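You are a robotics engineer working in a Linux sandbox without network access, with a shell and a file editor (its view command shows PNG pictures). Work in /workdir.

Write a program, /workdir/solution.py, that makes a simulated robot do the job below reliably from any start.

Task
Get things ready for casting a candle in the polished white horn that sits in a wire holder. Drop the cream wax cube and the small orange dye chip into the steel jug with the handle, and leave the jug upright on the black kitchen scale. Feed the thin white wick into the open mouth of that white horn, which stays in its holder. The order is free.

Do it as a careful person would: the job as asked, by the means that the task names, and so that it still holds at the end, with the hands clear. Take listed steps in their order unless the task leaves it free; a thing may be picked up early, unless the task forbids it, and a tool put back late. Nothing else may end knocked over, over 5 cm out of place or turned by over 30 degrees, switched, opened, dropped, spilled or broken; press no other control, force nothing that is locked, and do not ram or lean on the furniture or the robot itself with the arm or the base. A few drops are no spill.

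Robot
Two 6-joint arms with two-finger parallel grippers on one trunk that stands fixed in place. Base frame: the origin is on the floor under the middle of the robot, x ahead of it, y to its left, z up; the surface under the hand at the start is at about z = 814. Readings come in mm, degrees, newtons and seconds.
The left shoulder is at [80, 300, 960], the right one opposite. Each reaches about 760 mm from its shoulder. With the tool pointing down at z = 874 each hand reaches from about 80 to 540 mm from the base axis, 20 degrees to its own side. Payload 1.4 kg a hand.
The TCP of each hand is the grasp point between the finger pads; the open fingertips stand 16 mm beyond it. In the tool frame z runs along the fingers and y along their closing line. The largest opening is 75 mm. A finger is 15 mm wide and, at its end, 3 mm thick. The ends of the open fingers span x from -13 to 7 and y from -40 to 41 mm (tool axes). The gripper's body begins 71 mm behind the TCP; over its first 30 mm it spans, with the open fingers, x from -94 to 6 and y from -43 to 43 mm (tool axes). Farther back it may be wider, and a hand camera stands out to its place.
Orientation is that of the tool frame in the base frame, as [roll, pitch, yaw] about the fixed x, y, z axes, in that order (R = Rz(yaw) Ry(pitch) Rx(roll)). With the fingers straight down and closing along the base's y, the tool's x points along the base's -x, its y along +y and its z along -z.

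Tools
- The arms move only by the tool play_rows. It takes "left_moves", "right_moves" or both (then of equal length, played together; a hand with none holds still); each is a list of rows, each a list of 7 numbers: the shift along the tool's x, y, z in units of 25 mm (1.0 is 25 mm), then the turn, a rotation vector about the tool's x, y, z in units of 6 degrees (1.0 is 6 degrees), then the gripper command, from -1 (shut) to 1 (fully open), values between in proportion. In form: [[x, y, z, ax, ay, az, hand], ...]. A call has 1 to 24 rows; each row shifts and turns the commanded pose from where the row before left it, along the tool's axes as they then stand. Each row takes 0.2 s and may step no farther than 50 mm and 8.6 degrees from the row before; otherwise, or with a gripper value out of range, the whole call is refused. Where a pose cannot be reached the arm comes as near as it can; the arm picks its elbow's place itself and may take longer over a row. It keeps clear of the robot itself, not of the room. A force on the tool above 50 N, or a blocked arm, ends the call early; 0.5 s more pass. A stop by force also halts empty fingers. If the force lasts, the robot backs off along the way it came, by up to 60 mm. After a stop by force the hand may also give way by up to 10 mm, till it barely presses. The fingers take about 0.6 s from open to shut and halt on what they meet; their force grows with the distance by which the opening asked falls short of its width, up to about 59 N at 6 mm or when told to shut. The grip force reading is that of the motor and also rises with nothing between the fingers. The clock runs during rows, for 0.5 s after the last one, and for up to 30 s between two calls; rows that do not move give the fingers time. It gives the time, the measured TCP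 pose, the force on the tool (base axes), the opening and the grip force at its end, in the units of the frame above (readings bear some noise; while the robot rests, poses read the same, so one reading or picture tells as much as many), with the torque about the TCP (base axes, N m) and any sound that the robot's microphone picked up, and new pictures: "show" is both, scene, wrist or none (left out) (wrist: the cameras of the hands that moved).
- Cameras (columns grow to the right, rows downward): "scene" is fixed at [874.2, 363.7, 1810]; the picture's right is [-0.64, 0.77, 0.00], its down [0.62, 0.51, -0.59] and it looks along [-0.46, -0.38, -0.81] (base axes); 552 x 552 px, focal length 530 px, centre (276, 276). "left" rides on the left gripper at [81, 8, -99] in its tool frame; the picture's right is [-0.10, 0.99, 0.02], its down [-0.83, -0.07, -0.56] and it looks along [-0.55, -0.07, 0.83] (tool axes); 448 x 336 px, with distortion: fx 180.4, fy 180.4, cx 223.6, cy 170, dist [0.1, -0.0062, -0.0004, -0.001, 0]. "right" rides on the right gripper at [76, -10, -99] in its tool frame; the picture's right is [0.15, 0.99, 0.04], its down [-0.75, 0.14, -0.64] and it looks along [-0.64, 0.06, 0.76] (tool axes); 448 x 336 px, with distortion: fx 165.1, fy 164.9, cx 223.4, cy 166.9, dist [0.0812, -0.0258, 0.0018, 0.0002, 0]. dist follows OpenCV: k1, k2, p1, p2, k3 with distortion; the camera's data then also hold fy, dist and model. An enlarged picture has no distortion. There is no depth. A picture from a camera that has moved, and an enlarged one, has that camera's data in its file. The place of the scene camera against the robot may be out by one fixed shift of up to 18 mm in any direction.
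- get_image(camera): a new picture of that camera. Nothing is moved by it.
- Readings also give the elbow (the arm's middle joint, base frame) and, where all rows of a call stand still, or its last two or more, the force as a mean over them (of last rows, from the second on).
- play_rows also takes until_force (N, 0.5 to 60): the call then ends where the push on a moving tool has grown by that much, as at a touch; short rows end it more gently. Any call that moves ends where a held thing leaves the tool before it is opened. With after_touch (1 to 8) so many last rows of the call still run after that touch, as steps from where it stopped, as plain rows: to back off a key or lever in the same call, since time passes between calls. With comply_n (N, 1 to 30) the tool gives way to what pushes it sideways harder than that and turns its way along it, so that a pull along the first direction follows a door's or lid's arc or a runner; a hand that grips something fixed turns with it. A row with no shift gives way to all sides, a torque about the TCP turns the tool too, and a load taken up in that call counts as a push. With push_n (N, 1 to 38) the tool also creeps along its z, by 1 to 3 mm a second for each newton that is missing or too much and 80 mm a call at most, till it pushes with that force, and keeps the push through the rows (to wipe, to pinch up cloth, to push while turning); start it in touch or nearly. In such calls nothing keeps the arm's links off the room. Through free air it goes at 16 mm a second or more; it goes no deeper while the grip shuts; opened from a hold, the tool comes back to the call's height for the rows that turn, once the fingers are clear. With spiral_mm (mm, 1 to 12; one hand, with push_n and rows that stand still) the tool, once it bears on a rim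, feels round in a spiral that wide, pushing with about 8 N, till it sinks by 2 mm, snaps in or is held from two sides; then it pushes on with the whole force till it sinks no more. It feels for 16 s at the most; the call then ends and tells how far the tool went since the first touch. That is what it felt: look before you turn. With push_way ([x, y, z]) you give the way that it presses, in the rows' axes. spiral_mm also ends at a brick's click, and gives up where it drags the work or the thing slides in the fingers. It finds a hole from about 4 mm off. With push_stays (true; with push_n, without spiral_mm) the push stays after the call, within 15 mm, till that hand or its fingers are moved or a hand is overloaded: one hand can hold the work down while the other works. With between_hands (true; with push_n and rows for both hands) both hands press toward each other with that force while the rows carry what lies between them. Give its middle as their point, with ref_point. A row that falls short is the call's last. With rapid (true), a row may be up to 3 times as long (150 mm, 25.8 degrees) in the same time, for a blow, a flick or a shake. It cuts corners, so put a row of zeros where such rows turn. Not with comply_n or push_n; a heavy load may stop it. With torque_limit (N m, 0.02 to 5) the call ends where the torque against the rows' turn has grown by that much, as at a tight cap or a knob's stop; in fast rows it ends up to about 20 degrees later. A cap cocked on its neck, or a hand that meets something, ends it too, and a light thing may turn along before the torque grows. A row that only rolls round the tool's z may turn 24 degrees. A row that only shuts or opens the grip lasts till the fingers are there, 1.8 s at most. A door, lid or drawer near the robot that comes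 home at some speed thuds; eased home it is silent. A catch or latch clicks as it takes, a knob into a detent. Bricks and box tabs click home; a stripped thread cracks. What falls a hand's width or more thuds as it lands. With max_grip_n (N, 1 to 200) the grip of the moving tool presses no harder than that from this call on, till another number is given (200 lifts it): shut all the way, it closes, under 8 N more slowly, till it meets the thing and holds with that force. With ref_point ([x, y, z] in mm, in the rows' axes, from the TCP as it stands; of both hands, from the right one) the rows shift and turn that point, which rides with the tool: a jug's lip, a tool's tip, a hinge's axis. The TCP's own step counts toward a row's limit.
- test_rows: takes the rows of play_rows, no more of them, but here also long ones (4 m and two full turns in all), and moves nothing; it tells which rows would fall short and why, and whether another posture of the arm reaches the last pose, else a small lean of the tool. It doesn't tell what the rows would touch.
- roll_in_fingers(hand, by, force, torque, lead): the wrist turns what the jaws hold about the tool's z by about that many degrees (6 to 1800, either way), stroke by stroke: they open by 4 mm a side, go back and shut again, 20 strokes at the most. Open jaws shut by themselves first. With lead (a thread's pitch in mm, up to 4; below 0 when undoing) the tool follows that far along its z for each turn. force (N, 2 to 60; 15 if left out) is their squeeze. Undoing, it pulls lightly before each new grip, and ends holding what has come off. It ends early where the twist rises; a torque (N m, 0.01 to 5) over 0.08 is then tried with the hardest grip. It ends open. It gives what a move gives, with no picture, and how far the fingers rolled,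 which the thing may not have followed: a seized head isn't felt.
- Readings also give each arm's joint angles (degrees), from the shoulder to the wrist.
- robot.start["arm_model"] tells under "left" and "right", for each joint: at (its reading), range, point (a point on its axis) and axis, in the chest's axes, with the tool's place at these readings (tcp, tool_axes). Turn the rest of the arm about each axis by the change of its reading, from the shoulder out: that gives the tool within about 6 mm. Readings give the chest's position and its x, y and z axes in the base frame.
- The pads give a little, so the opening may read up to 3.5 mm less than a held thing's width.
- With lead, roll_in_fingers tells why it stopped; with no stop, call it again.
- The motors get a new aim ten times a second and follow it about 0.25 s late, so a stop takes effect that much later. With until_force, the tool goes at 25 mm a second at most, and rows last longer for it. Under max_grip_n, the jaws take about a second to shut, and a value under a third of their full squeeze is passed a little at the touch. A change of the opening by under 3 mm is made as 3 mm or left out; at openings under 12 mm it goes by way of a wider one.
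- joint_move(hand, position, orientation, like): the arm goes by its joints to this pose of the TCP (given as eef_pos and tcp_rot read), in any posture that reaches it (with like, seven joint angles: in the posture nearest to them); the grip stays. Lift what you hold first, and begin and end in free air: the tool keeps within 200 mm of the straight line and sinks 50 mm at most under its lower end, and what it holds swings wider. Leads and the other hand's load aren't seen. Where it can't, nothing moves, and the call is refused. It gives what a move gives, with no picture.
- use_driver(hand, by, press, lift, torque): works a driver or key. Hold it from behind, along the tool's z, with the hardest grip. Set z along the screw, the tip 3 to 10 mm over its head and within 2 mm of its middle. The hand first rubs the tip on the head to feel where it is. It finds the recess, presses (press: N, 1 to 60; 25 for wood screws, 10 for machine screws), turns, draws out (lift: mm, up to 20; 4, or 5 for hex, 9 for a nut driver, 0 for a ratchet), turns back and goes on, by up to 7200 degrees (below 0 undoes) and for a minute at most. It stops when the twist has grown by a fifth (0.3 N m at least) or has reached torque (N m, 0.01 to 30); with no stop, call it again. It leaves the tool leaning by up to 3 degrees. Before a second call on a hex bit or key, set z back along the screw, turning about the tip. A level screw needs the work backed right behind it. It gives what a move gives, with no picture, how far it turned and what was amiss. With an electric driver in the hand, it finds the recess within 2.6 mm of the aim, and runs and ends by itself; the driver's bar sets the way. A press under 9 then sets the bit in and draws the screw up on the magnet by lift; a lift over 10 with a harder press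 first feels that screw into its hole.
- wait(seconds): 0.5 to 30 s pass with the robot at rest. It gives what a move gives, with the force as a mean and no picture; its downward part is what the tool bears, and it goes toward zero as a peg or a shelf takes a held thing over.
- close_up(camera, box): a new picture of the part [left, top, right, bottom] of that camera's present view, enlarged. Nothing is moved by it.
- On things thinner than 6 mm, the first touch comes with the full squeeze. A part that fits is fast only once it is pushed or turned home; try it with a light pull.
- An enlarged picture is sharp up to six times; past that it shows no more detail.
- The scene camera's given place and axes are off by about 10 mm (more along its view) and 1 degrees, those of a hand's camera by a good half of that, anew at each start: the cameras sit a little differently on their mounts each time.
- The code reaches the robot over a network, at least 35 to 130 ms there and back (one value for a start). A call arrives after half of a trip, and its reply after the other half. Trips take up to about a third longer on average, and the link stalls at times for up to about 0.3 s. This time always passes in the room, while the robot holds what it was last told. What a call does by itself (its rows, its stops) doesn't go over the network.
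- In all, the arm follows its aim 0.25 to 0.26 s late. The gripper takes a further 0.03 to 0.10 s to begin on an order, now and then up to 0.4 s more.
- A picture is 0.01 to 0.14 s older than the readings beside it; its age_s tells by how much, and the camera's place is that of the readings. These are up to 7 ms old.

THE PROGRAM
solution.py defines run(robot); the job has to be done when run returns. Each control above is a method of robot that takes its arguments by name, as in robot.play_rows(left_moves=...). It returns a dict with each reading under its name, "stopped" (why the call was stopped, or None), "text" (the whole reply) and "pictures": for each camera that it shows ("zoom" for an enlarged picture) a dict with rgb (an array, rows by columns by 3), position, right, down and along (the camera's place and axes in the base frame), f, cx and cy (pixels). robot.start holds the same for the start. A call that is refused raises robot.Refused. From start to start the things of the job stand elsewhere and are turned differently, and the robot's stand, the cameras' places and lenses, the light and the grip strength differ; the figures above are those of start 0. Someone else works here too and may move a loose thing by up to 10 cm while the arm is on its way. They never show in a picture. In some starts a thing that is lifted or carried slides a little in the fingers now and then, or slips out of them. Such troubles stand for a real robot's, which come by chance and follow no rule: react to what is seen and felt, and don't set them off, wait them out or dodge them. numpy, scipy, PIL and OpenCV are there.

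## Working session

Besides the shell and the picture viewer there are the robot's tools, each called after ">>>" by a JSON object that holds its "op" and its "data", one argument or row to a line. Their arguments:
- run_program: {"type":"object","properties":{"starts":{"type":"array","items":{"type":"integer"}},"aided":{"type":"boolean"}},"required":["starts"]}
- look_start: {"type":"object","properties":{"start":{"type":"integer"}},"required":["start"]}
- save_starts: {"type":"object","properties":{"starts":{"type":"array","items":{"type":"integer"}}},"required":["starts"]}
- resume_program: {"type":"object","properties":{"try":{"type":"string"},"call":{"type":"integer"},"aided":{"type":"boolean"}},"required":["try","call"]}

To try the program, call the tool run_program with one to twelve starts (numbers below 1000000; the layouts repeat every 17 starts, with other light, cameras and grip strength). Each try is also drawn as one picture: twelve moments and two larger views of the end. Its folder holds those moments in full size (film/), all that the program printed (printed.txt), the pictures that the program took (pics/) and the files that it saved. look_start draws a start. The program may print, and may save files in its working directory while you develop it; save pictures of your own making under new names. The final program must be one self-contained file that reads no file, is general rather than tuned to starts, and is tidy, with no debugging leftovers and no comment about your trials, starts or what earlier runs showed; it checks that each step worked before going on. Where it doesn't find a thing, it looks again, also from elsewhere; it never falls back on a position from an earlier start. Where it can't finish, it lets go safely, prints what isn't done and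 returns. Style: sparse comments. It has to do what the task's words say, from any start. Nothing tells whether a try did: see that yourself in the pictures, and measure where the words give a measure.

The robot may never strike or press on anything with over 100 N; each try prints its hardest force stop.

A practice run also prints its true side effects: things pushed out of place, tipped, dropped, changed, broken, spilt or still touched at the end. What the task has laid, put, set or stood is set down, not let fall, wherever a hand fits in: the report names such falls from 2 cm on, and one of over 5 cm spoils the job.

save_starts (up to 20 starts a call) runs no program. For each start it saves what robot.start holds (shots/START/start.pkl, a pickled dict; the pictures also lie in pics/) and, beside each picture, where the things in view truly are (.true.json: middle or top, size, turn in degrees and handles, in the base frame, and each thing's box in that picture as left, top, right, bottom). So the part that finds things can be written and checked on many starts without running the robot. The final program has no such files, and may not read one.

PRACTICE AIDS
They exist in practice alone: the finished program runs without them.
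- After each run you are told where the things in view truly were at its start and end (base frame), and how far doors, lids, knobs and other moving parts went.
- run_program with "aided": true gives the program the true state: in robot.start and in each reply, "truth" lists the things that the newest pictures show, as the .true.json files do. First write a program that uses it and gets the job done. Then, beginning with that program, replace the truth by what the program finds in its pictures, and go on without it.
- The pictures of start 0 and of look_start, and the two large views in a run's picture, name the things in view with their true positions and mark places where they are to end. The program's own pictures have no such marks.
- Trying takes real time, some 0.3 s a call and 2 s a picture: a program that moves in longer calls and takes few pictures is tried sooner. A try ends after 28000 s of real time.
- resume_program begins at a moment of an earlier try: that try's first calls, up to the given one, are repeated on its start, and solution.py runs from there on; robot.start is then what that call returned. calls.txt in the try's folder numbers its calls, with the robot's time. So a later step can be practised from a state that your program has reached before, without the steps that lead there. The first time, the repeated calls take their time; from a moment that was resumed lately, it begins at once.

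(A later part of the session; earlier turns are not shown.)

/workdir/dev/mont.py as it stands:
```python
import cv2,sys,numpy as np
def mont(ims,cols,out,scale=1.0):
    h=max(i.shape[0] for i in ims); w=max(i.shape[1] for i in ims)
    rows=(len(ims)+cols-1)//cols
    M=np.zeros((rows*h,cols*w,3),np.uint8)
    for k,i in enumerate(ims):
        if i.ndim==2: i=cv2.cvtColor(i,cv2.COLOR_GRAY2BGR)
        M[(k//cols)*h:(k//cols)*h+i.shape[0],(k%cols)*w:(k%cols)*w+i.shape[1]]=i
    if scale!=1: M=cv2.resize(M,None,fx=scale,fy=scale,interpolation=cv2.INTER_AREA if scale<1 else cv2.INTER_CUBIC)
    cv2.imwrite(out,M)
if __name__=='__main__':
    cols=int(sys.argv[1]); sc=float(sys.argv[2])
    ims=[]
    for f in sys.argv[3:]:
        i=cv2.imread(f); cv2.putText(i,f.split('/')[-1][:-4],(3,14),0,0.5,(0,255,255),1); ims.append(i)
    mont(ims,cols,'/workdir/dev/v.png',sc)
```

View /workdir/runs/044_start6813/film.png

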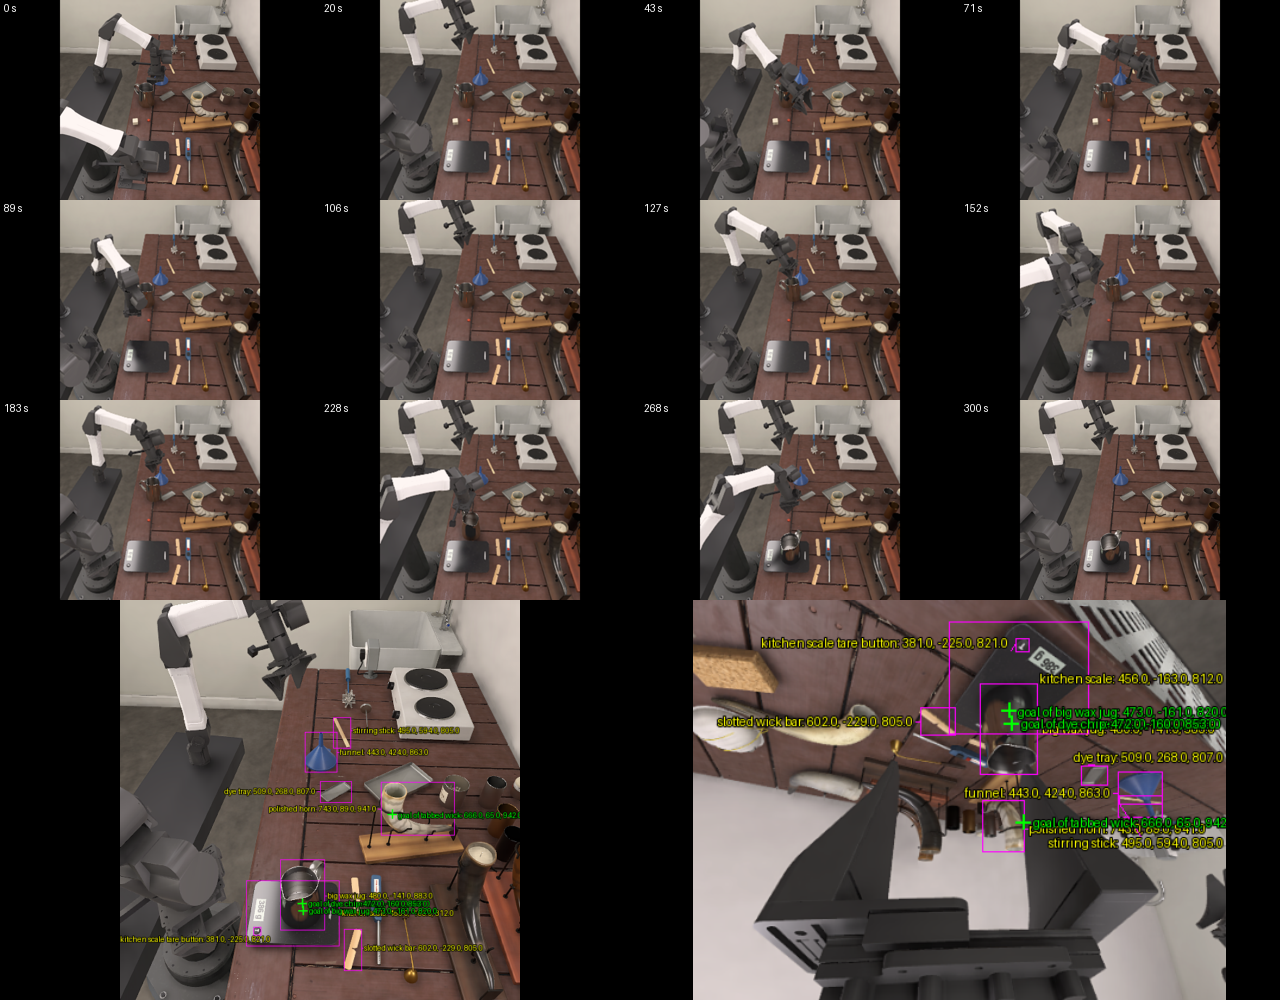

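```bash
cd /workdir && python - <<'E'
import cv2,numpy as np
ims=[]
for r in ['043_start6801','043_start6802','043_start6803','044_start6814']:
    f=cv2.imread(f'runs/{r}/film.png')[:600]
    tiles=[f[y:y+200,x:x+270] for y in (0,200,400) for x in (0,320,640,960)]
    tiles=[np.hstack([t[:,:40],t[:,60:260]]) for t in tiles]
    row=np.vstack([np.hstack(tiles[:6]),np.hstack(tiles[6:])])
    cv2.putText(row,r[-4:],(0,40),0,0.45,(0,255,255),1)
    ims.append(row)
cv2.imwrite('dev/v1.png',np.vstack(ims[:2])); cv2.imwrite('dev/v2.png',np.vstack(ims[2:]))
E
```

```text
(no output)
```

View /workdir/dev/v1.png

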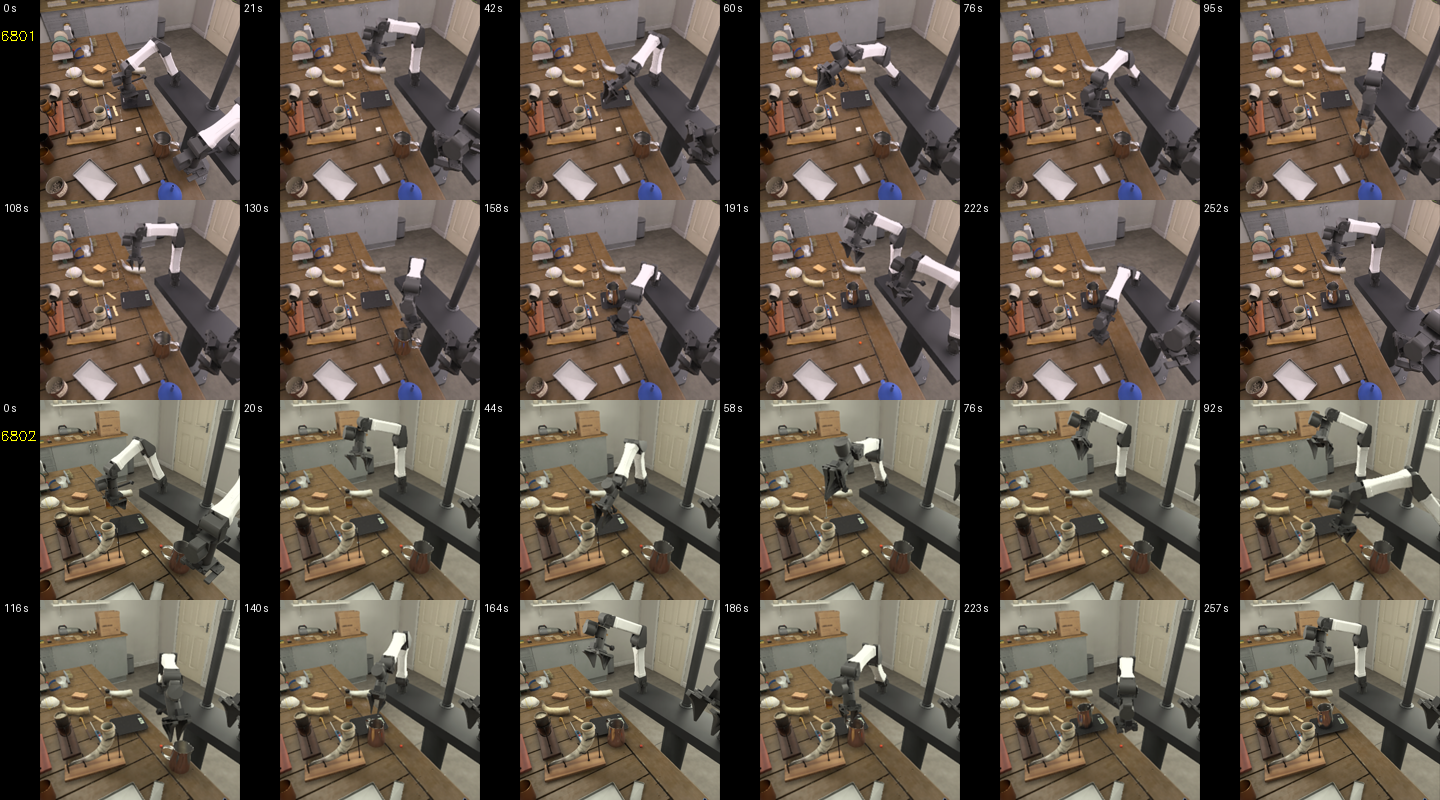

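View /workdir/dev/v2.png

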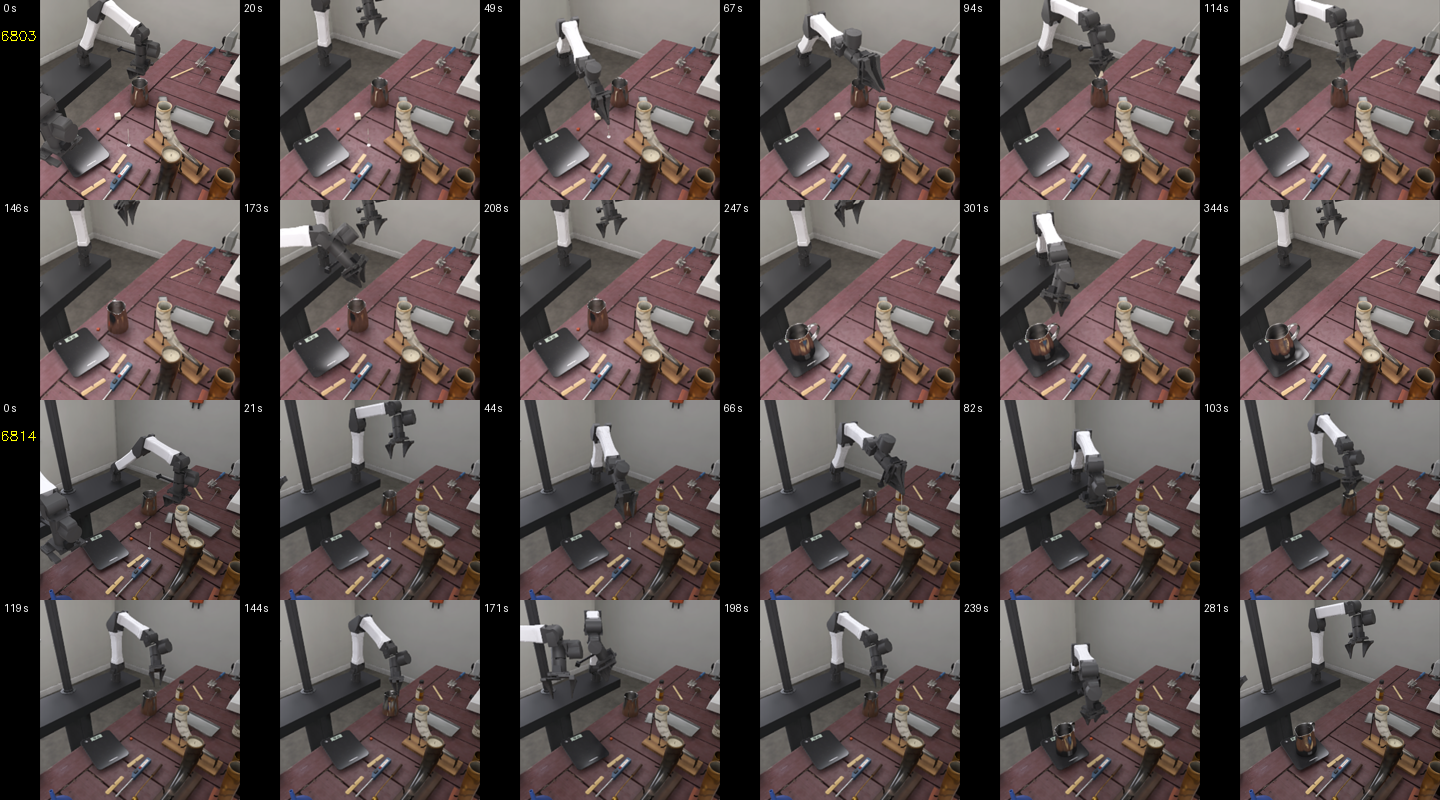

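```bash
cd /workdir && ls runs/043_start6801/pics | grep png | tail -60 | tr '\n' ' '; echo; ls runs/043_start6803/pics | grep png | tail -110 | tr '\n' ' '; echo; grep -n "def \|class " src/h_job.py
```

```text
105_zoom.png 106_zoom.png 107_zoom.png 110_zoom.png 111_zoom.png 112_zoom.png 116_zoom.png 117_zoom.png 118_zoom.png 133_zoom.png 134_zoom.png 135_zoom.png 144_zoom.png 145_zoom.png 146_zoom.png 149_zoom.png 150_zoom.png 151_zoom.png 154_zoom.png 155_zoom.png 156_zoom.png 170_left.png 171_zoom.png 172_zoom.png 173_right.png 174_zoom.png 175_zoom.png 176_zoom.png 178_left.png 179_zoom.png 180_zoom.png 181_right.png 182_zoom.png 183_zoom.png 184_zoom.png 187_left.png 188_zoom.png 189_zoom.png 190_right.png 191_zoom.png 192_zoom.png 193_zoom.png 195_left.png 196_right.png 197_zoom.png 199_left.png 200_right.png 201_zoom.png 202_scene.png 206_zoom.png 207_zoom.png 208_zoom.png 212_zoom.png 213_zoom.png 214_zoom.png 223_zoom.png 224_zoom.png 225_zoom.png 230_zoom.png 231_zoom.png 
091_zoom.png 098_zoom.png 099_zoom.png 100_zoom.png 104_zoom.png 105_zoom.png 106_zoom.png 109_zoom.png 110_zoom.png 111_zoom.png 114_zoom.png 115_zoom.png 116_zoom.png 136_zoom.png 137_zoom.png 138_zoom.png 139_zoom.png 140_zoom.png 141_zoom.png 144_zoom.png 145_zoom.png 146_zoom.png 150_zoom.png 151_zoom.png 152_zoom.png 167_left.png 168_zoom.png 169_zoom.png 170_right.png 171_zoom.png 172_zoom.png 173_zoom.png 176_left.png 177_zoom.png 178_zoom.png 179_right.png 180_zoom.png 181_zoom.png 182_zoom.png 184_left.png 185_zoom.png 186_zoom.png 187_right.png 188_zoom.png 189_zoom.png 190_zoom.png 193_left.png 194_right.png 195_zoom.png 197_left.png 198_right.png 199_zoom.png 200_scene.png 204_zoom.png 205_zoom.png 206_zoom.png 209_zoom.png 210_zoom.png 211_zoom.png 216_zoom.png 217_zoom.png 218_zoom.png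 228_zoom.png 229_zoom.png 230_zoom.png 239_zoom.png 240_zoom.png 241_zoom.png 244_zoom.png 245_zoom.png 246_zoom.png 254_left.png 255_zoom.png 256_zoom.png 257_right.png 258_zoom.png 259_zoom.png 260_zoom.png 262_left.png 263_zoom.png 264_zoom.png 265_right.png 266_zoom.png 267_zoom.png 268_zoom.png 270_left.png 271_zoom.png 272_zoom.png 273_right.png 274_zoom.png 275_zoom.png 277_zoom.png 279_left.png 280_right.png 281_zoom.png 283_left.png 284_right.png 285_zoom.png 286_scene.png 290_zoom.png 291_zoom.png 292_zoom.png 296_zoom.png 297_zoom.png 298_zoom.png 305_zoom.png 306_zoom.png 307_zoom.png 313_zoom.png 314_zoom.png 
15:def middle_of(thing):
19:class Job:
20:    def __init__(self, robot):
30:    def sweep(self):
41:    def first_look(self):
51:    def look_again(self):
58:    def search(self, name, views, near=None):
67:    def take_stock(self, views):
84:    def glance(self, name, point, radius=130):
92:    def refind(self, name, views):
104:    def confirm(self, name, vessel):
116:    def travel(self, hand, q, opening=None, load=None, late=False):
127:    def park(self, hand, watch=None):
129:        def sight(q):
139:    def choose(self, name):
146:    def hover_over(self, name):
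160:    def close_on(self, name, force):
182:    def check_hold(self):
187:    def let_go(self, opening):
194:    def drop_in(self, name):
218:    def feed_wick(self, name):
246:    def stand_jug(self, name):
276:    def scale_stays(self, strict=True):
287:    def carry_jug(self, hold, spot):
303:    def undone(self):
310:    def next_step(self):
311:        def costs(names):
325:    def back_off(self):
341:    def work(self):
361:def run(robot):
```

```bash
cd /workdir && cat src/h_job.py
```

```text
# ---------------------------------------------------------------- the job

LOOKOUTS = ((10, 32, 300, -30), (-20, 20, 280, -5), (-55, 26, 340, -10))
OUTWARD = (-25, 28, 300, 30)
NEAR_PARTS = ([0, 0, 240, 180], [208, 0, 448, 180])
WATCHING = ((42, -30), (24, -5), (42, -5), (24, -50), (42, -50), (24, 20))
STEPS = {"wick": "wick into the horn", "wax cube": "wax cube into the jug",
         "dye chip": "dye chip into the jug", "jug": "jug onto the scale"}
HELD_WIDTH = {"wick": (0.4, 3.0), "wax cube": (15, 42), "dye chip": (6, 21), "jug": (0.4, 16)}
SMALL, MOST_TRIES = ("wick", *BITS), 8


def middle_of(thing):
    return (thing.at + getattr(thing, "tip", thing.at)) / 2


class Job:
    def __init__(self, robot):
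        self.rig, self.room = Rig(robot), Room()
        self.plan, self.things = Planner(self.rig, self.room), self.room.things
        self.troubles = (Trouble, robot.Refused)
        self.done, self.tries, self.doubts = set(), Counter(), Counter()
        self.held, self.sweeps = None, 0
        self.first_views, self.first_places = [], {}

    # -- looking

    def sweep(self):
        """Pictures of the whole workplace from several stances of each hand, other ones each time."""
        rig, views = self.rig, []
        change = np.array([-6, 3, 25, 12]) * (0, 1, -1)[self.sweeps % 3]
        self.sweeps += 1
        for stand in [*zip(LOOKOUTS, LOOKOUTS[::-1]), (OUTWARD, OUTWARD), (PARKED, PARKED)]:
            rig.follow({hand: [perch(hand, *(place + change))] for hand, place in zip(HANDS, stand)})
            views += [rig.picture(hand, box) for hand in HANDS for box in (None, *NEAR_PARTS * (stand[0] in LOOKOUTS))]
            views.append(rig.zoom("scene", np.array([520.0, -40.0, rig.cal.table + 45]), 400))
        return views + [rig.picture("scene")]

    def first_look(self):
        rig, rise = self.rig, ((tool_axes(0, 4), 45 * UP), (tool_axes(0, 16), 125 * UP))
        lifts = {h: [solve_arm(h, frame(R, rig.tool(h)[:3, 3] + up)) for R, up in rise] for h in HANDS}
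        rig.follow({h: [q for q in lifts[h] if q is not None] + [perch(h, *PARKED)] for h in HANDS})
        views = self.sweep()
        rig.cal.solve()
        self.room.top = TableTop(views, rig.cal.table)
        self.take_stock(views)
        self.first_views, self.first_places = views, {name: thing.at for name, thing in self.things.items()}

    def look_again(self):
        views = self.sweep()
        for view in views:
            if view.camera in HANDS and not view.enlarged:
                self.rig.cal.register(view)
        self.take_stock(views)

    def search(self, name, views, near=None):
        """Fits of a thing, the best first, without look-alikes that have been there from the start."""
        found = candidates(name, views, self.room.top, self.things.get("scale") if self.first_views else None, near)
        found = sorted(found, key=lambda thing: -thing.fit)[:4]
        if name in self.first_places and name in SMALL:
            found = [thing for thing in found if norm(thing.at - self.first_places[name]) < 25
                     or refit(name, self.first_views, thing).fit < 0.6 * thing.fit]
        return found

    def take_stock(self, views):
        for name in set(self.things) - {"scale"}:
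            del self.things[name]
        for name in ("jug", "horn", "scale", *SMALL):
            if name in self.done:
                continue
            for view in views:
                self.room.hide_tall_things(view, name, None)
            found = self.search(name, views)[:2]
            if found and found[0].fit < 1.25 * LEAST_FIT[name]:
                found = [refit(name, views + self.glance(name, middle_of(thing)), thing) for thing in found
                         if thing.fit > 0.5 * LEAST_FIT[name]]
            self.things[name] = best_of(found, LEAST_FIT[name])
            if not self.things[name]:
                del self.things[name]
        self.room.chart(views)

    def glance(self, name, point, radius=130):
        """Enlarged pictures of a place from the cameras that have it in sight."""
        views, around = [], point + lattice(*[span(0.3 * radius, 0.3 * radius)] * 3)
        for camera in ("scene", *HANDS):
            if self.room.hide_tall_things(self.rig.viewfinder(camera), name, point).sees(around).mean() > 0.2:
                views.append(self.room.hide_tall_things(self.rig.zoom(camera, point, radius), name, point))
        return views

    def refind(self, name, views):
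        """Brings a thing's place up to date; tells whether it was still where it had been."""
        old, least = self.things[name], LEAST_FIT[name]
        here = refit(name, views, old)
        here.fit *= 1.3 ** self.doubts[name]
        new = here if here.fit > 1.25 * least else best_of([here, *self.search(name, views, old.at)], least)
        if not new or (name in SMALL and norm(new.at - old.at) > 15):
            self.doubts[name] += 1
            raise Trouble(f"the {name} is no longer where it was")
        self.things[name] = new
        return norm((new.at - old.at)[:2]) < 8

    def confirm(self, name, vessel):
        """A thing that was let go inside a vessel is in it, unless it shows up beside it."""
        foot = np.r_[self.things[vessel].at[:2], self.room.top.z]
        views = self.glance(name, foot, 180)
        if best_of(self.search(name, views, foot), LEAST_FIT[name]):
            self.back_off()
            self.look_again()
        if name not in self.things:
            self.done.add(name)

    # -- getting about

    def travel(self, hand, q, opening=None, load=None, late=False):
        """Goes to q through free air; the fingers take their opening first or, if late, near the end."""
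        rig = self.rig
        if opening is not None and not late:
            rig.set_opening(hand, opening)
        if abs(q - rig.arms[hand].goal).max() > 0.05:
            way = self.plan.route(hand, q, opening or rig.opening(hand), load)
            rig.follow({hand: way}, 32.0 if load is None else 22.0)
        if late and abs(rig.opening(hand) - opening) > 4:
            rig.jaws(hand, opening)

    def park(self, hand, watch=None):
        """Takes a hand out of the way, so that its camera and the fixed one see the place to watch."""
        def sight(q):
            around = watch + lattice(*[span(50, 25)] * 3)
            return sum(self.rig.viewfinder(camera, **{hand: q}).sees(around).mean() for camera in (hand, "scene"))

        stands = [perch(hand, *PARKED)]
        if watch is not None:
            stands += [perch(hand, PARKED[0], tilt, PARKED[2], yaw) for tilt, yaw in WATCHING]
            stands.sort(key=lambda q: 0.002 * abs(q - self.rig.arms[hand].goal).max() - sight(q))
        self.travel(hand, stands[0], WIDEST, late=True)

    def choose(self, name):
        if name not in self.things or {"wick": "horn", "jug": "scale"}.get(name, "jug") not in self.things:
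            return None
        if name in BITS:
            return self.plan.bit_grip(name)
        return self.plan.wick_grip() if name == "wick" else self.plan.jug_move()

    def hover_over(self, name):
        """Brings a hand over a thing and looks till it is sure where that is; returns the grip."""
        steady = False
        for _ in range(6):
            grip = self.choose(name)
            if not grip:
                raise Trouble(f"no hand gets at the {name}")
            self.park(OTHER[grip.hand], middle_of(self.things[name]))
            self.travel(grip.hand, grip.path[-1], grip.opening)
            if steady:
                return grip
            steady = self.refind(name, self.glance(name, middle_of(self.things[name])))
        raise Trouble(f"the {name} does not stay in one place")

    def close_on(self, name, force):
        """Brings the fingers round a thing, with a last look from close by, and shuts them."""
        rig = self.rig
        for last_chance in (False, False, True):
            grip = self.hover_over(name)
            thing = self.things[name]
            rig.line(grip.hand, grip.poses[1])
            rig.settle(grip.hand, tries=1)
            seen = refit(name, self.glance(name, middle_of(thing), 75), thing)
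            if last_chance or (seen.fit > 0.9 * LEAST_FIT[name] and norm((seen.at - thing.at)[:2]) < 8):
                break
            rig.line(grip.hand, grip.poses[-1])
        rig.line(grip.hand, grip.poses[0], 9.0)
        if norm(rig.settle(grip.hand)) > 7:
            raise Trouble(f"the fingers met something by the {name}")
        grip.name, grip.thing, self.held = name, self.things.pop(name), grip
        rig.arms[grip.hand].trail.clear()
        grip.shut = rig.jaws(grip.hand, 0, max_grip_n=force)
        grip.tool = rig.tool(grip.hand)
        self.check_hold()
        return grip

    def check_hold(self):
        least, most = HELD_WIDTH[self.held.name]
        if not least < self.rig.opening(self.held.hand) < most:
            raise Trouble(f"the {self.held.name} is not held")

    def let_go(self, opening):
        self.check_hold()
        self.rig.jaws(self.held.hand, opening)
        self.held = None

    # -- the steps

    def drop_in(self, name):
        rig, grip = self.rig, self.close_on(name, 20)
        hand, point = grip.hand, apply(inverse(grip.tool), grip.thing.at) * [1, 0, 1]
        rig.line(hand, grip.poses[-1])
        self.park(OTHER[hand], self.things["jug"].at)
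        load, steady = np.array([[*point, 0.75 * grip.width]]), False
        for _ in range(6):
            self.check_hold()
            drop = self.plan.drop(hand, self.things["jug"], point, grip.width + 10)
            if not drop:
                raise Trouble("the jug is out of reach")
            self.travel(hand, drop.path[1 if steady else -1], load=load)
            if steady:
                break
            steady = self.refind("jug", self.glance("jug", self.things["jug"].at))
        else:
            raise Trouble("the jug does not stay in one place")
        rig.line(hand, drop.poses[0], 9.0)
        if norm(rig.settle(hand, point, 3.0, 1)[:2]) > 12:
            raise Trouble(f"the {name} met something at the jug")
        self.let_go(rig.opening(hand) + 11)
        rig.line(hand, drop.poses[-1])
        self.confirm(name, "jug")

    def feed_wick(self, name):
        rig, grip = self.rig, self.close_on(name, 25)
        hand, steady = grip.hand, False
        end, tip = apply(inverse(grip.tool), [grip.thing.at, grip.thing.tip]) * [1, 0, 1]
        hang = Thing(grip=tip + 17 * unit(end - tip), end=end)
        rig.line(hand, grip.poses[2])
        self.park(OTHER[hand], self.things["horn"].at + 40 * UP)
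        for _ in range(6):
            self.check_hold()
            feed = self.plan.feed(hand, hang.grip, hang.end)
            if not feed:
                raise Trouble("the wick cannot be led into the horn")
            self.travel(hand, feed.path[-1], load=wick_balls(hang.end, hang.grip))
            if steady:
                break
            views = self.glance("horn", self.things["horn"].at + 40 * UP, 100)
            hang = fit_held_wick(views, rig.tool(hand), hang.grip, hang.end)
            steady = self.refind("horn", views)
        else:
            raise Trouble("the horn does not stay in one place")
        for T in feed.poses[2::-1]:
            rig.line(hand, T, 8.0)
            if norm(rig.settle(hand, hang.end, 3.0, 1)) > 10:
                raise Trouble("the wick met something at the horn")
        self.let_go(16)
        rig.line(hand, feed.poses[1])
        self.confirm(name, "horn")

    def stand_jug(self, name):
        rig = self.rig
        for hand in HANDS:
            self.park(hand, self.things["scale"].at)
        self.scale_stays()
        grip = self.close_on(name, 200)
        hand, jug = grip.hand, grip.thing
        hold = inverse(grip.tool) @ jug_frame(jug)
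        height = self.first_places.setdefault(name, jug.at)[2] - self.room.top.z
        on_scale = np.array_equal(grip.spot, self.things["scale"].pan)
        for _ in range(3):
            spot = self.things["scale"].pan if on_scale else grip.spot
            self.carry_jug(hold, spot)
            jug.at, jug.yaw = spot + height * UP, heading((rig.goal(hand) @ hold)[:, 0])
            if not on_scale or self.scale_stays(strict=False):
                break
        foot = apply(hold, -height * UP)
        down = shifted(rig.goal(hand), spot - apply(rig.goal(hand), foot))
        rig.line(hand, shifted(down, 12 * UP), 8.0)
        rig.settle(hand, foot, 3.0, 2)
        rig.line(hand, down, 4.0)
        rig.line(hand, shifted(down, -4 * UP), 1.0, 0.0)
        self.let_go(grip.opening)
        self.things["jug"] = jug
        rig.rise(hand, 62, 9.0)
        self.park(hand, jug.at)
        views = self.glance("jug", jug.at - 60 * UP, 190)
        self.refind("jug", views)
        self.refind("scale", [self.room.hide_tall_things(view, "scale", None) for view in views])

    def scale_stays(self, strict=True):
        """Looks whether the scale is where it was; unless strict, a poor sight of it there will do."""
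        old = self.things["scale"]
        views = self.glance("scale", old.at, 240)
        if strict:
            return self.refind("scale", views)
        new = best_of(self.search("scale", views, old.at), max(LEAST_FIT["scale"], refit("scale", views, old).fit))
        if new and norm(new.at - old.at) > 10:
            self.things["scale"] = new
        return self.things["scale"] is old

    def carry_jug(self, hold, spot):
        rig, hand = self.rig, self.held.hand
        way = self.plan.carry(hand, rig.goal(hand), rig.goal(hand) @ hold, spot)
        if not way:
            raise Trouble("there is no free way for the jug")
        rig.follow({hand: [rig.arms[hand].goal]}, weight=max(rig.arms[hand].weight, 0.6))
        rig.follow({hand: way.path[:1]}, 8.0, 1.0)
        for first in range(1, len(way.path), 7):
            rig.settle(hand, within=4.0, tries=2)
            self.check_hold()
            if abs(rig.opening(hand) - self.held.shut) > 0.85 and self.tries["jug"] < MOST_TRIES - 2:
                raise Trouble("the jug has slid in the fingers")
            rig.follow({hand: way.path[first:first + 7]}, 16.0)
        rig.settle(hand, within=4.0, tries=2)
        self.check_hold()

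    def undone(self):
        jug, scale = self.things.get("jug"), self.things.get("scale")
        weighed = jug and scale and norm((jug.at - scale.pan)[:2]) < 20
        return [name for name in STEPS if name not in self.done and not (name == "jug" and weighed)]

    # -- order and recovery

    def next_step(self):
        def costs(names):
            grips = {name: self.choose(name) for name in names}
            return {name: grip.cost + 8 * self.tries[name] for name, grip in grips.items() if grip}

        todo = [name for name in self.undone() if self.tries[name] < MOST_TRIES]
        now = costs(name for name in todo if name != "jug")
        if "jug" in todo and "dye chip" in now:
            now["dye chip"] += 16  # the light chip had better go in once the jug stands for good
        if "jug" in todo and min(now.values(), default=99) > 10 and self.choose("jug"):
            with self.room.jug_imagined(self.things["scale"].pan, self.things["jug"].yaw):
                later = costs(now)
            now = {name: cost for name, cost in now.items() if cost < later.get(name, 99) + 5} or {"jug": 0}
        return min(now, key=lambda name: max(now[name], 6), default=None)

    def back_off(self):
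        """Puts back what is held, by the way that it came, and brings both hands clear."""
        rig, grip, self.held = self.rig, self.held, None
        if grip:
            arm = rig.arms[grip.hand]
            try:
                if arm.trail and rig.opening(grip.hand) > 0.4:
                    rig.follow({grip.hand: [arm.goal]}, weight=float(grip.name == "jug"))
                    rig.follow({grip.hand: arm.trail[::-1]}, 14.0)
                rig.follow({grip.hand: [arm.goal]}, weight=0.0)
            finally:
                rig.jaws(grip.hand, grip.opening)
        for hand in HANDS:
            rig.rise(hand, 62)
            self.park(hand)

    def work(self):
        self.first_look()
        upset, vain_looks = False, 0
        for _ in range(len(STEPS) * MOST_TRIES):
            try:
                if upset:
                    self.back_off()
                    self.look_again()
                name = self.next_step()
                upset, vain_looks = not name, 0 if name else vain_looks + 1
                if not self.undone() or vain_looks > 2:
                    return
                if name:
                    self.tries[name] += 1
                    {"wick": self.feed_wick, "jug": self.stand_jug}.get(name, self.drop_in)(name)
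            except self.troubles as trouble:
                print(f"Looking again: {trouble}")
                upset = True


def run(robot):
    job = Job(robot)
    try:
        job.work()
        job.back_off()
    except job.troubles as trouble:
        print(f"Stopped: {trouble}")
    left = ", ".join(STEPS[name] for name in job.undone())
    print(f"Not done, or not confirmed: {left}." if left else "Done.")
```

```bash
cd /workdir && python dev/mont.py 4 0.62 runs/043_start6801/pics/{149,151,154,156,197,208,212,214}_zoom.png runs/043_start6803/pics/{139,144,150,152}_zoom.png
```

```text
(no output)
```

View /workdir/dev/v.png

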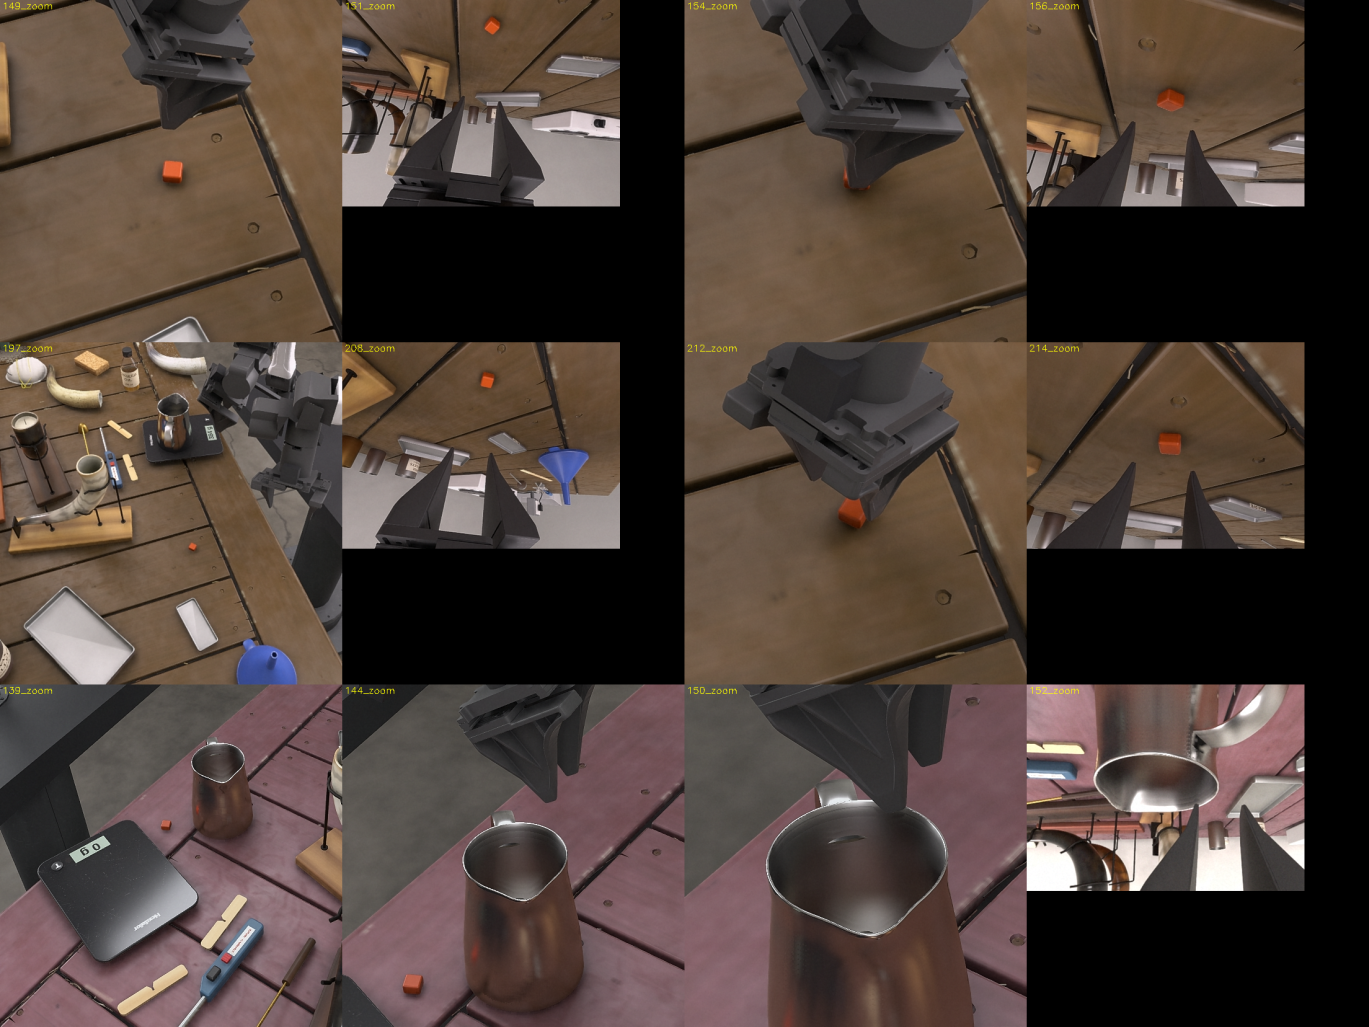

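```bash
cd /workdir && grep -n "^def \|^class " src/d_find.py && sed -n '/^def fit_bit/,/^def [a-z_]*wick/p' src/d_find.py | head -120; sed -n '/^def refit/,/^def /p' src/d_find.py; sed -n '/def bit_grip/,/    def /p' src/g_plan.py
```

```text
13:def sharpest(views, point):
18:def plane_layers(views, image_of, grid, z, slope=0.2):
28:def overlay(images, grid, z, slope=0.2):
36:def peaks(score, apart, most):
41:def climb(score, x, steps, rounds=9, tries=120):
54:def cross_section(view, image, points, along, width):
61:def thin_bright(view, mix, mm):
67:class Ridges:
102:class TableTop:
121:def bit_likeness(view, kind):
125:def stands_out(view, kind, bit):
134:def fit_bit(views, kind, at, table):
165:def best_of(things, least):
169:def find_bit(views, kind, grid, allowed, table, on_wood=True):
183:def fit_standing_wick(views, foot, enough=2.4):
196:def find_standing_wick(views, grid, allowed, table):
203:def fit_held_wick(views, tool, grip, end):
222:def ring_spots(views, mix, grid, allowed, heights, radius, most):
237:def jug_rim(batch):
247:def jug_frame(jug):
252:def fit_jug(views, at, known=None, leaning=False):
274:def find_jug(views, grid, allowed, table):
279:def fit_mouth(views, at, reach=5.0):
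306:def find_mouth(views, grid, allowed, table):
318:def scale_outline(inset=0.0):
326:def fit_scale(views, at, yaw, lit=1.0):
351:def scale_at(centre, yaw, fit, lit):
355:def by_display(views, scale):
366:def find_scale(views, grid, allowed, table):
385:def candidates(name, views, top, scale=None, near=None, reach=130):
407:def refit(name, views, thing):
def fit_bit(views, kind, at, table):
    """Fits a block that stands on the table to its outline in the pictures."""
    layers = []
    for view in sharpest(views, at):
        width = max(2.2 / view.pixel_mm(at), 1.4)
        layers.append((view, blur(view.against_wood(kind.outline), width / 2), width))

    def score(batch):
        axes = np.stack([level(batch[:, 2]), level(batch[:, 2] + 90), np.tile(UP, (len(batch), 1))], 1)
        half, along = axes * batch[:, 3:, None] / 2, np.hstack([axes, -axes])[:, :, None]
        centre = np.c_[batch[:, :2], table + batch[:, 5] / 2]
        total, weight = 0.0, 1e-6
        for view, image, width in layers:
            outward = np.cross(unit(centre - view.eye)[:, None], axes)
            middles = np.sign(outward @ axes.swapaxes(1, 2)) @ half
            edges = middles[:, :, None] + half[:, :, None] * span(0.7, 0.35)[:, None]
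            points = centre[:, None, None] + np.hstack([edges, -edges])
            out, _, within, seen = cross_section(view, image, points, along, width)
            length = np.tile(norm(outward), 2)[..., None] / max(view.pixel_mm(at), 0.5)
            total += (np.tanh((within - out) / kind.high) * seen * length).sum((1, 2))
            weight += ((0.75 * seen + 0.25) * length).sum((1, 2))
        sizes = np.sort(batch[:, 3:]) / np.sort(kind.size)
        return total / weight - 0.5 * (sizes.mean(1) - 1) ** 2 - 2 * sizes.var(1)

    starts = np.array([np.r_[at[:2], yaw, kind.size] for yaw in range(0, 90, 10)])
    x, fit = climb(score, starts[score(starts).argmax()], [3, 3, 20, 1.0, 1.0, 1.2], 11)
    bit = Thing(at=np.r_[x[:2], table + x[5] / 2], yaw=x[2], size=x[3:])
    bit.fit = fit * np.median([stands_out(view, kind, bit) for view, _, _ in layers] or [0])
    return bit


def best_of(things, least):
    return max((t for t in things if t and t.fit > least), key=lambda t: t.fit, default=None)


def find_bit(views, kind, grid, allowed, table, on_wood=True):
    z = table + 0.75 * kind.size[2]
    like, count = overlay({v: bit_likeness(v, kind) for v in views}, grid, z)
    wood, _ = overlay({v: v.wood.astype(np.float32) for v in views}, grid, table)
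    r = kind.size[0] / 2 / grid.step
    around = cv2.blur(wood if on_wood else 1 - like, (int(2 * r + 24 / grid.step),) * 2)
    score = (blur(like ** 2, 0.45 * r) - blur(like ** 2, 1.6 * r)) * count / (count + 1) * allowed
    fits = []
    for i, j in peaks(score * np.minimum(around, 0.4), 2 * r, 7):
        fits.append(fit_bit(views, kind, grid.place((j, i), z), table))
        fits[-1].fit *= min(around[i, j] / (0.55 - 0.008 * kind.size[0]), 1.0)
    return fits


def fit_standing_wick(views, foot, enough=2.4):
def refit(name, views, thing):
    """Fits a thing anew where it was last seen."""
    if name in BITS:
        return fit_bit(views, BITS[name], thing.at, thing.at[2] - thing.size[2] / 2)
    if name == "wick":
        return fit_standing_wick(views, thing.at, 1.7)
    if name == "jug":
        return fit_jug(views, thing.at, thing, thing.axis[2] < 1)
    return fit_mouth(views, thing.at, 3.0) if name == "horn" else fit_scale(views, thing.at, thing.yaw, thing.lit)
    def bit_grip(self, name):
        bit, options = self.room.things[name], []
        for hand in HANDS:
            drop = self.drop(hand, self.room.things["jug"], np.array([0, 0, 8.0]), bit.size[1] + 10)
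            toward, height = heading(bit.at - arm_root(hand)), bit.size[2]
            for face, skew, tilt, lean in lattice(range(4), [0, -14, 14], np.arange(0, 46, 7.5), [0, -14, 14]):
                yaw, width = bit.yaw + 90 * face + skew, bit.size[int(face + 1) % 2]
                if not drop or abs(wrap(yaw - toward)) > 105:
                    continue
                for gap in (12, 6):
                    opening = width * (1 + abs(skew) / 70) + 2 * gap
                    T = placed(tool_axes(yaw, tilt, lean), [tilt / 12 - height / 12, 0, 16 - 0.45 * height], bit.at)
                    tips = apply(T, lattice([-7, 7], [-opening / 2, opening / 2], [FINGER_TIP]))
                    T[2, 3] += bit.at[2] - height / 3 - 1 - tips[:, 2].min()
                    cost = (drop.cost + 0.03 * abs(wrap(yaw - toward)) + 0.12 * abs(tilt - 10) + 0.4 * abs(skew)
                            + 9 * abs(lean) / height + 12 - gap)
                    options.append(Thing(hand=hand, poses=[shifted(T, z * UP) for z in (0, height + 14, 65, 95)],
                                         opening=opening, width=width, cost=cost))
        return self.cheapest(options, (name,))

    def feed(self, hand, grip, end):
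```

```bash
cd /workdir && python dev/mont.py 4 0.62 runs/043_start6803/pics/{239,244,245,246,281,290,292,298}_zoom.png
```

```text
(no output)
```

View /workdir/dev/v.png

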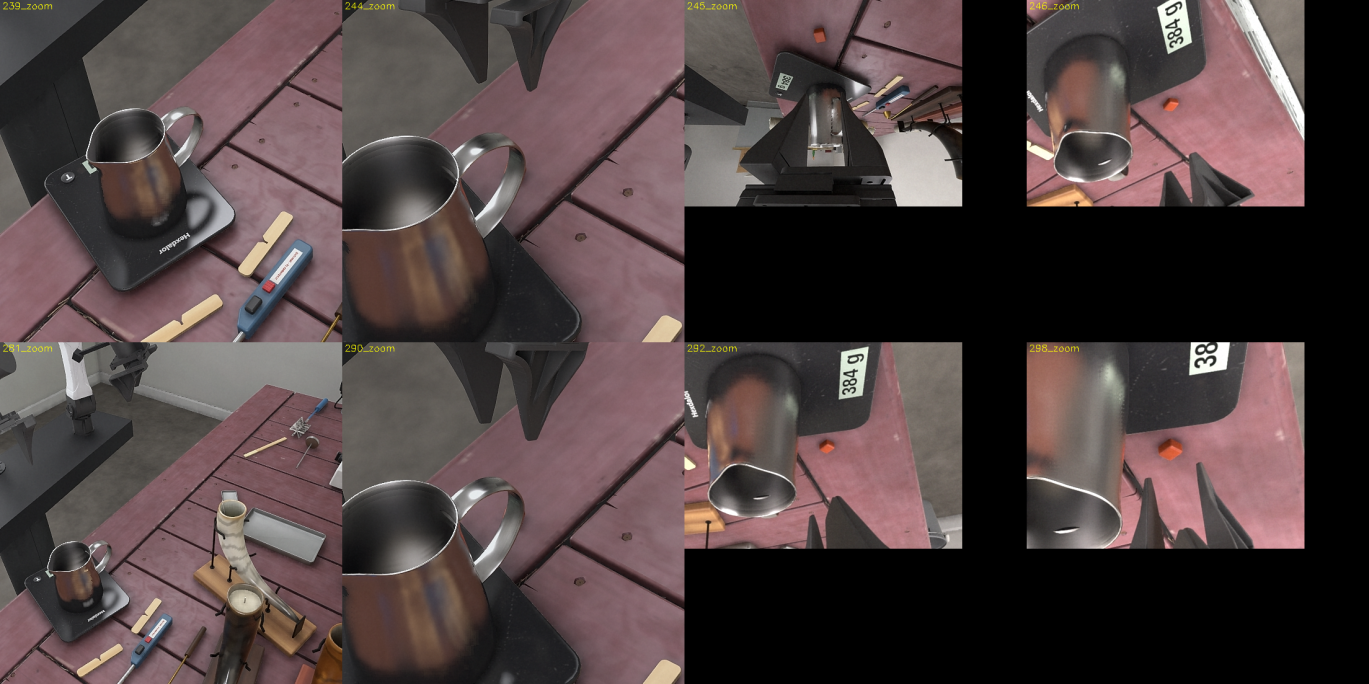

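```bash
cd /workdir && cat dev/mk.sh; ls dev; cat dev/*tail*.py 2>/dev/null | head -120
```

```text
#!/bin/bash
cd /workdir; cat src/*.py > solution.py; for f in "$@"; do cat dev/$f.py >> solution.py; done; python -c "import solution" && wc -l solution.py; rm -rf __pycache__
aided1.py
ba_003_start0.pkl
ba_003_start5.pkl
ba_003_start9.pkl
collect1.py
ed.py
endcheck.py
endw2.py
endwick.py
fault.py
fric.py
lib.py
lift_test.py
m0.png
m1.png
m2.png
m3.png
m4.png
mk.sh
mkf.sh
mont.py
par.sh
pinch.py
summ.py
t1.py
t10.py
t11.py
t12.py
t13.py
t14.py
t15.py
t16.py
t17.py
t18.py
t19.py
t2.py
t20.py
t21.py
t22.py
t23.py
t24.py
t25.py
t26.py
t27.py
t28.py
t29.py
t3.py
t30.py
t31.py
t32.py
t33.py
t34.py
t35.py
t36.py
t37.py
t38.py
t39.py
t4.py
t40.py
t41.py
t42.py
t43.py
t5.py
t6.py
t7.py
t8.py
t9.py
tags.py
tail.py
unused.py
v.png
v1.png
v2.png
v_scale.png
v_wick.png


# ======== dev logging
import pickle, time, traceback, functools
np.set_printoptions(precision=1, suppress=True, linewidth=220)
DEV = Thing(log=None, T={}, pics=[], tag='start', job=None, depth=0, hook=None)
TN = {"wax cube": "wax cube", "dye chip": "dye chip", "wick": "tabbed wick", "jug": "big wax jug", "horn": "polished horn", "scale": "kitchen scale"}
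def log(*a):
    print(f"{DEV.job.rig.now['time_s']:6.1f}" if DEV.job else '', ' ' * DEV.depth, *a, file=DEV.log, flush=True)
def true_at(name):
    t = DEV.T.get(TN[name])
    if not t: return None
    c = np.array(t['centre'])
    if name in ('jug', 'horn'):
        c = c - level(t['yaw']) * (t['size'][0] - t['size'][1]) / 2; c[2] = t['foot_top_z'][1]
    if name == 'scale': c[2] = t['foot_top_z'][1]
    return c
def err(name, t):
    if not t: return 'None'
    c = true_at(name); at = (t.at + t.tip) / 2 if name == 'wick' else t.at
    y = ''
    if c is not None and name in (*BITS, 'jug'): y = f" dyaw {wrap(t.yaw - DEV.T[TN[name]]['yaw'], 90 if name in BITS else 360):.0f}"
    return f"{t.at} fit {t.fit:.2f}" + ('' if c is None else f' err {at - c}{y}') + (f' size {t.size}' if name in BITS else '')
def opt(o):
    if not o: return 'NONE'
    R = o.poses[0]; tilt = np.degrees(np.arccos(-R[2, 2])); yaw = heading(R[:3, 1]) - 90
    return f"{o.hand} at {R[:3,3]} t{tilt:.0f} off{wrap(yaw-heading(R[:3,3]-arm_root(o.hand))):.0f} o{o.opening:.0f} room{o.room:.0f} cost{o.cost:.0f}"
class Spy:
    def __init__(s, robot):
        s.r = robot; s.start = robot.start; s.Refused = robot.Refused; s.now = robot.start; s.n = 0
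        s.keep(robot.start, None, None)
    def keep(s, r, cam, box):
        for t in r.get('truth') or []:
            if t['name'] != 'polished horn' or t['name'] not in DEV.T or norm(np.subtract(t['centre'], DEV.T[t['name']]['centre'])) < 110: DEV.T[t['name']] = t
        for c, p in (r.get('pictures') or {}).items():
            p = dict(p); p.update(cam=cam or c, box=box, tag=DEV.tag, truth=dict(DEV.T), call=s.n, now={k: v for k, v in s.now.items() if k not in ('pictures', 'truth')})
            p['rgb'] = cv2.imencode('.png', np.ascontiguousarray(p['rgb'], np.uint8))[1]
            DEV.pics.append(p)
    def get_image(s, camera): s.n += 1; r = s.r.get_image(camera=camera); s.keep(r, camera, None); return r
    def close_up(s, camera, box): s.n += 1; r = s.r.close_up(camera=camera, box=box); s.keep(r, camera, box); return r
    def wait(s, **k): s.n += 1; s.now = s.r.wait(**k); return s.now
    def play_rows(s, **k):
        s.n += 1; s.now = r = s.r.play_rows(**k)
        extra = [l for l in r['text'].split('\n') if not l.startswith(('left_', 'right_', 'chest', 'time_s', 'left joints', 'right joints'))]
        if extra: log('!! call', s.n, extra)
        return r
def spy(owner, fn, after=None, before=None):
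    f = owner[fn] if isinstance(owner, dict) else getattr(owner, fn)
    @functools.wraps(f)
    def g(*a, **k):
        if before: before(*a, **k)
        DEV.depth += 1
        try: r = f(*a, **k)
        finally: DEV.depth -= 1
        if after: after(r, *a, **k)
        return r
    if isinstance(owner, dict): owner[fn] = g
    else: setattr(owner, fn, g)
def tag(t): DEV.tag = t; log('==', t, 'call', DEV.job.rig.robot.n, 'pic', len(DEV.pics))
def cams(views): return ''.join(v.camera[0] for v in views) if len(views) < 9 else len(views)
for _f in ('drop_in', 'feed_wick', 'stand_jug'): spy(Job, _f, before=lambda s, n: tag(n))
spy(Job, 'sweep', before=lambda s, *a: tag('survey'))
spy(Job, 'back_off', before=lambda s: (tag('back'), log(traceback.format_exc(limit=-2)[-400:] if sys.exc_info()[0] else '')))
spy(Job, 'choose', lambda r, s, n, *a: log('choose', n, opt(r)))
spy(Job, 'travel', lambda r, s, h, q, *a, **k: abs(q - perch(h, *PARKED)).max() > .1 and log('travel', h, s.rig.tool(h)[:3, 3], 'lag', s.rig.tool(h)[:3, 3] - s.rig.goal(h)[:3, 3], 'open', s.rig.opening(h)))
spy(Calibration, 'solve', lambda r, s: log('solve', round(r), 'table', round(s.table, 1), DEV.T.get('wax cube', {}).get('foot_top_z'), 'L', s.x[13:19], 'R', s.x[28:34]))
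spy(globals(), 'candidates', lambda r, n, v, *a, **k: log('cands', n, cams(v), ' | '.join(err(n, t) for t in sorted(r, key=lambda t: -t.fit)[:2])))
spy(globals(), 'refit', lambda r, n, v, *a, **k: log('refit', n, cams(v), 'pic', len(DEV.pics), err(n, r)))
def _held(r, v, tool, grip, end):
    t = DEV.T.get('tabbed wick'); c = apply(tool, r.end + 51 * unit(r.grip - r.end)); c0 = apply(tool, end + 51 * unit(grip - end))
    log('held wick', cams(v), 'pic', len(DEV.pics), f'fit {r.fit:.2f}', 'dgrip', r.grip - grip, 'dend', r.end - end, *(('err', c - t['centre'], 'nominal', c0 - t['centre']) if t else ()))
spy(globals(), 'fit_held_wick', _held)
spy(Rig, 'settle', lambda r, s, h, *a, **k: log('settle', r, 'F', s.now[h + '_ft_force'], 'open', s.opening(h)))
def _step(r, s, rows, **k):
    if sys._getframe(2).f_code.co_name == 'settle':
        h = list(rows)[0]; log('  step', s.goal(h)[:3, 3] - s.tool(h)[:3, 3], 'dq', np.round(100 * (s.arms[h].goal - s.joints(h))), 'lead', np.round(100 * (s.arms[h].push + s.arms[h].trim)))
spy(Rig, 'play', _step)
spy(Rig, 'settle', before=lambda s, h, *a, **k: log('  first', s.goal(h)[:3, 3] - s.tool(h)[:3, 3], 'dq', np.round(100 * (s.arms[h].goal - s.joints(h))), 'lead', np.round(100 * (s.arms[h].push + s.arms[h].trim)), 'q', s.arms[h].goal.round()))
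spy(Rig, 'rise', lambda r, s, h, *a: log('risen', h, s.tool(h)[:3, 3], s.joints(h)), lambda s, h, *a: log('rise ', h, s.tool(h)[:3, 3], s.joints(h)))
spy(Rig, 'jaws', lambda r, s, h, mm, **k: log('jaws', round(mm), '->', r, s.now[h + '_finger_force'], 'call', s.robot.n))
spy(Planner, 'carry', lambda r, *a: log('carry', opt(r)))
for _f in ('feed', 'drop'): spy(Planner, _f, lambda r, *a, _f=_f: DEV.job.held and log(_f, opt(r)))
spy(Planner, 'route', lambda r, s, h, q, o, load=None: (lambda c: c.min() < 14 and log('TIGHT route', len(r), c.min().round(), c.argmin()))(s.clearance(h, r, o, s.rig.arms[OTHER[h]].goal, (), load)))
spy(Job, '__init__', lambda r, s, robot: setattr(DEV, 'job', s))
import sys
_run = run
def run(robot):
    DEV.log = open('log.txt', 'w'); t0 = time.process_time()
    try: _run(Spy(robot))
    except Exception: log(traceback.format_exc()); print('CRASH', traceback.format_exc()[-300:])
    finally:
        log('cpu', round(time.process_time() - t0), 'pics', len(DEV.pics)); pickle.dump(DEV.pics, open('log.pkl', 'wb'))
```

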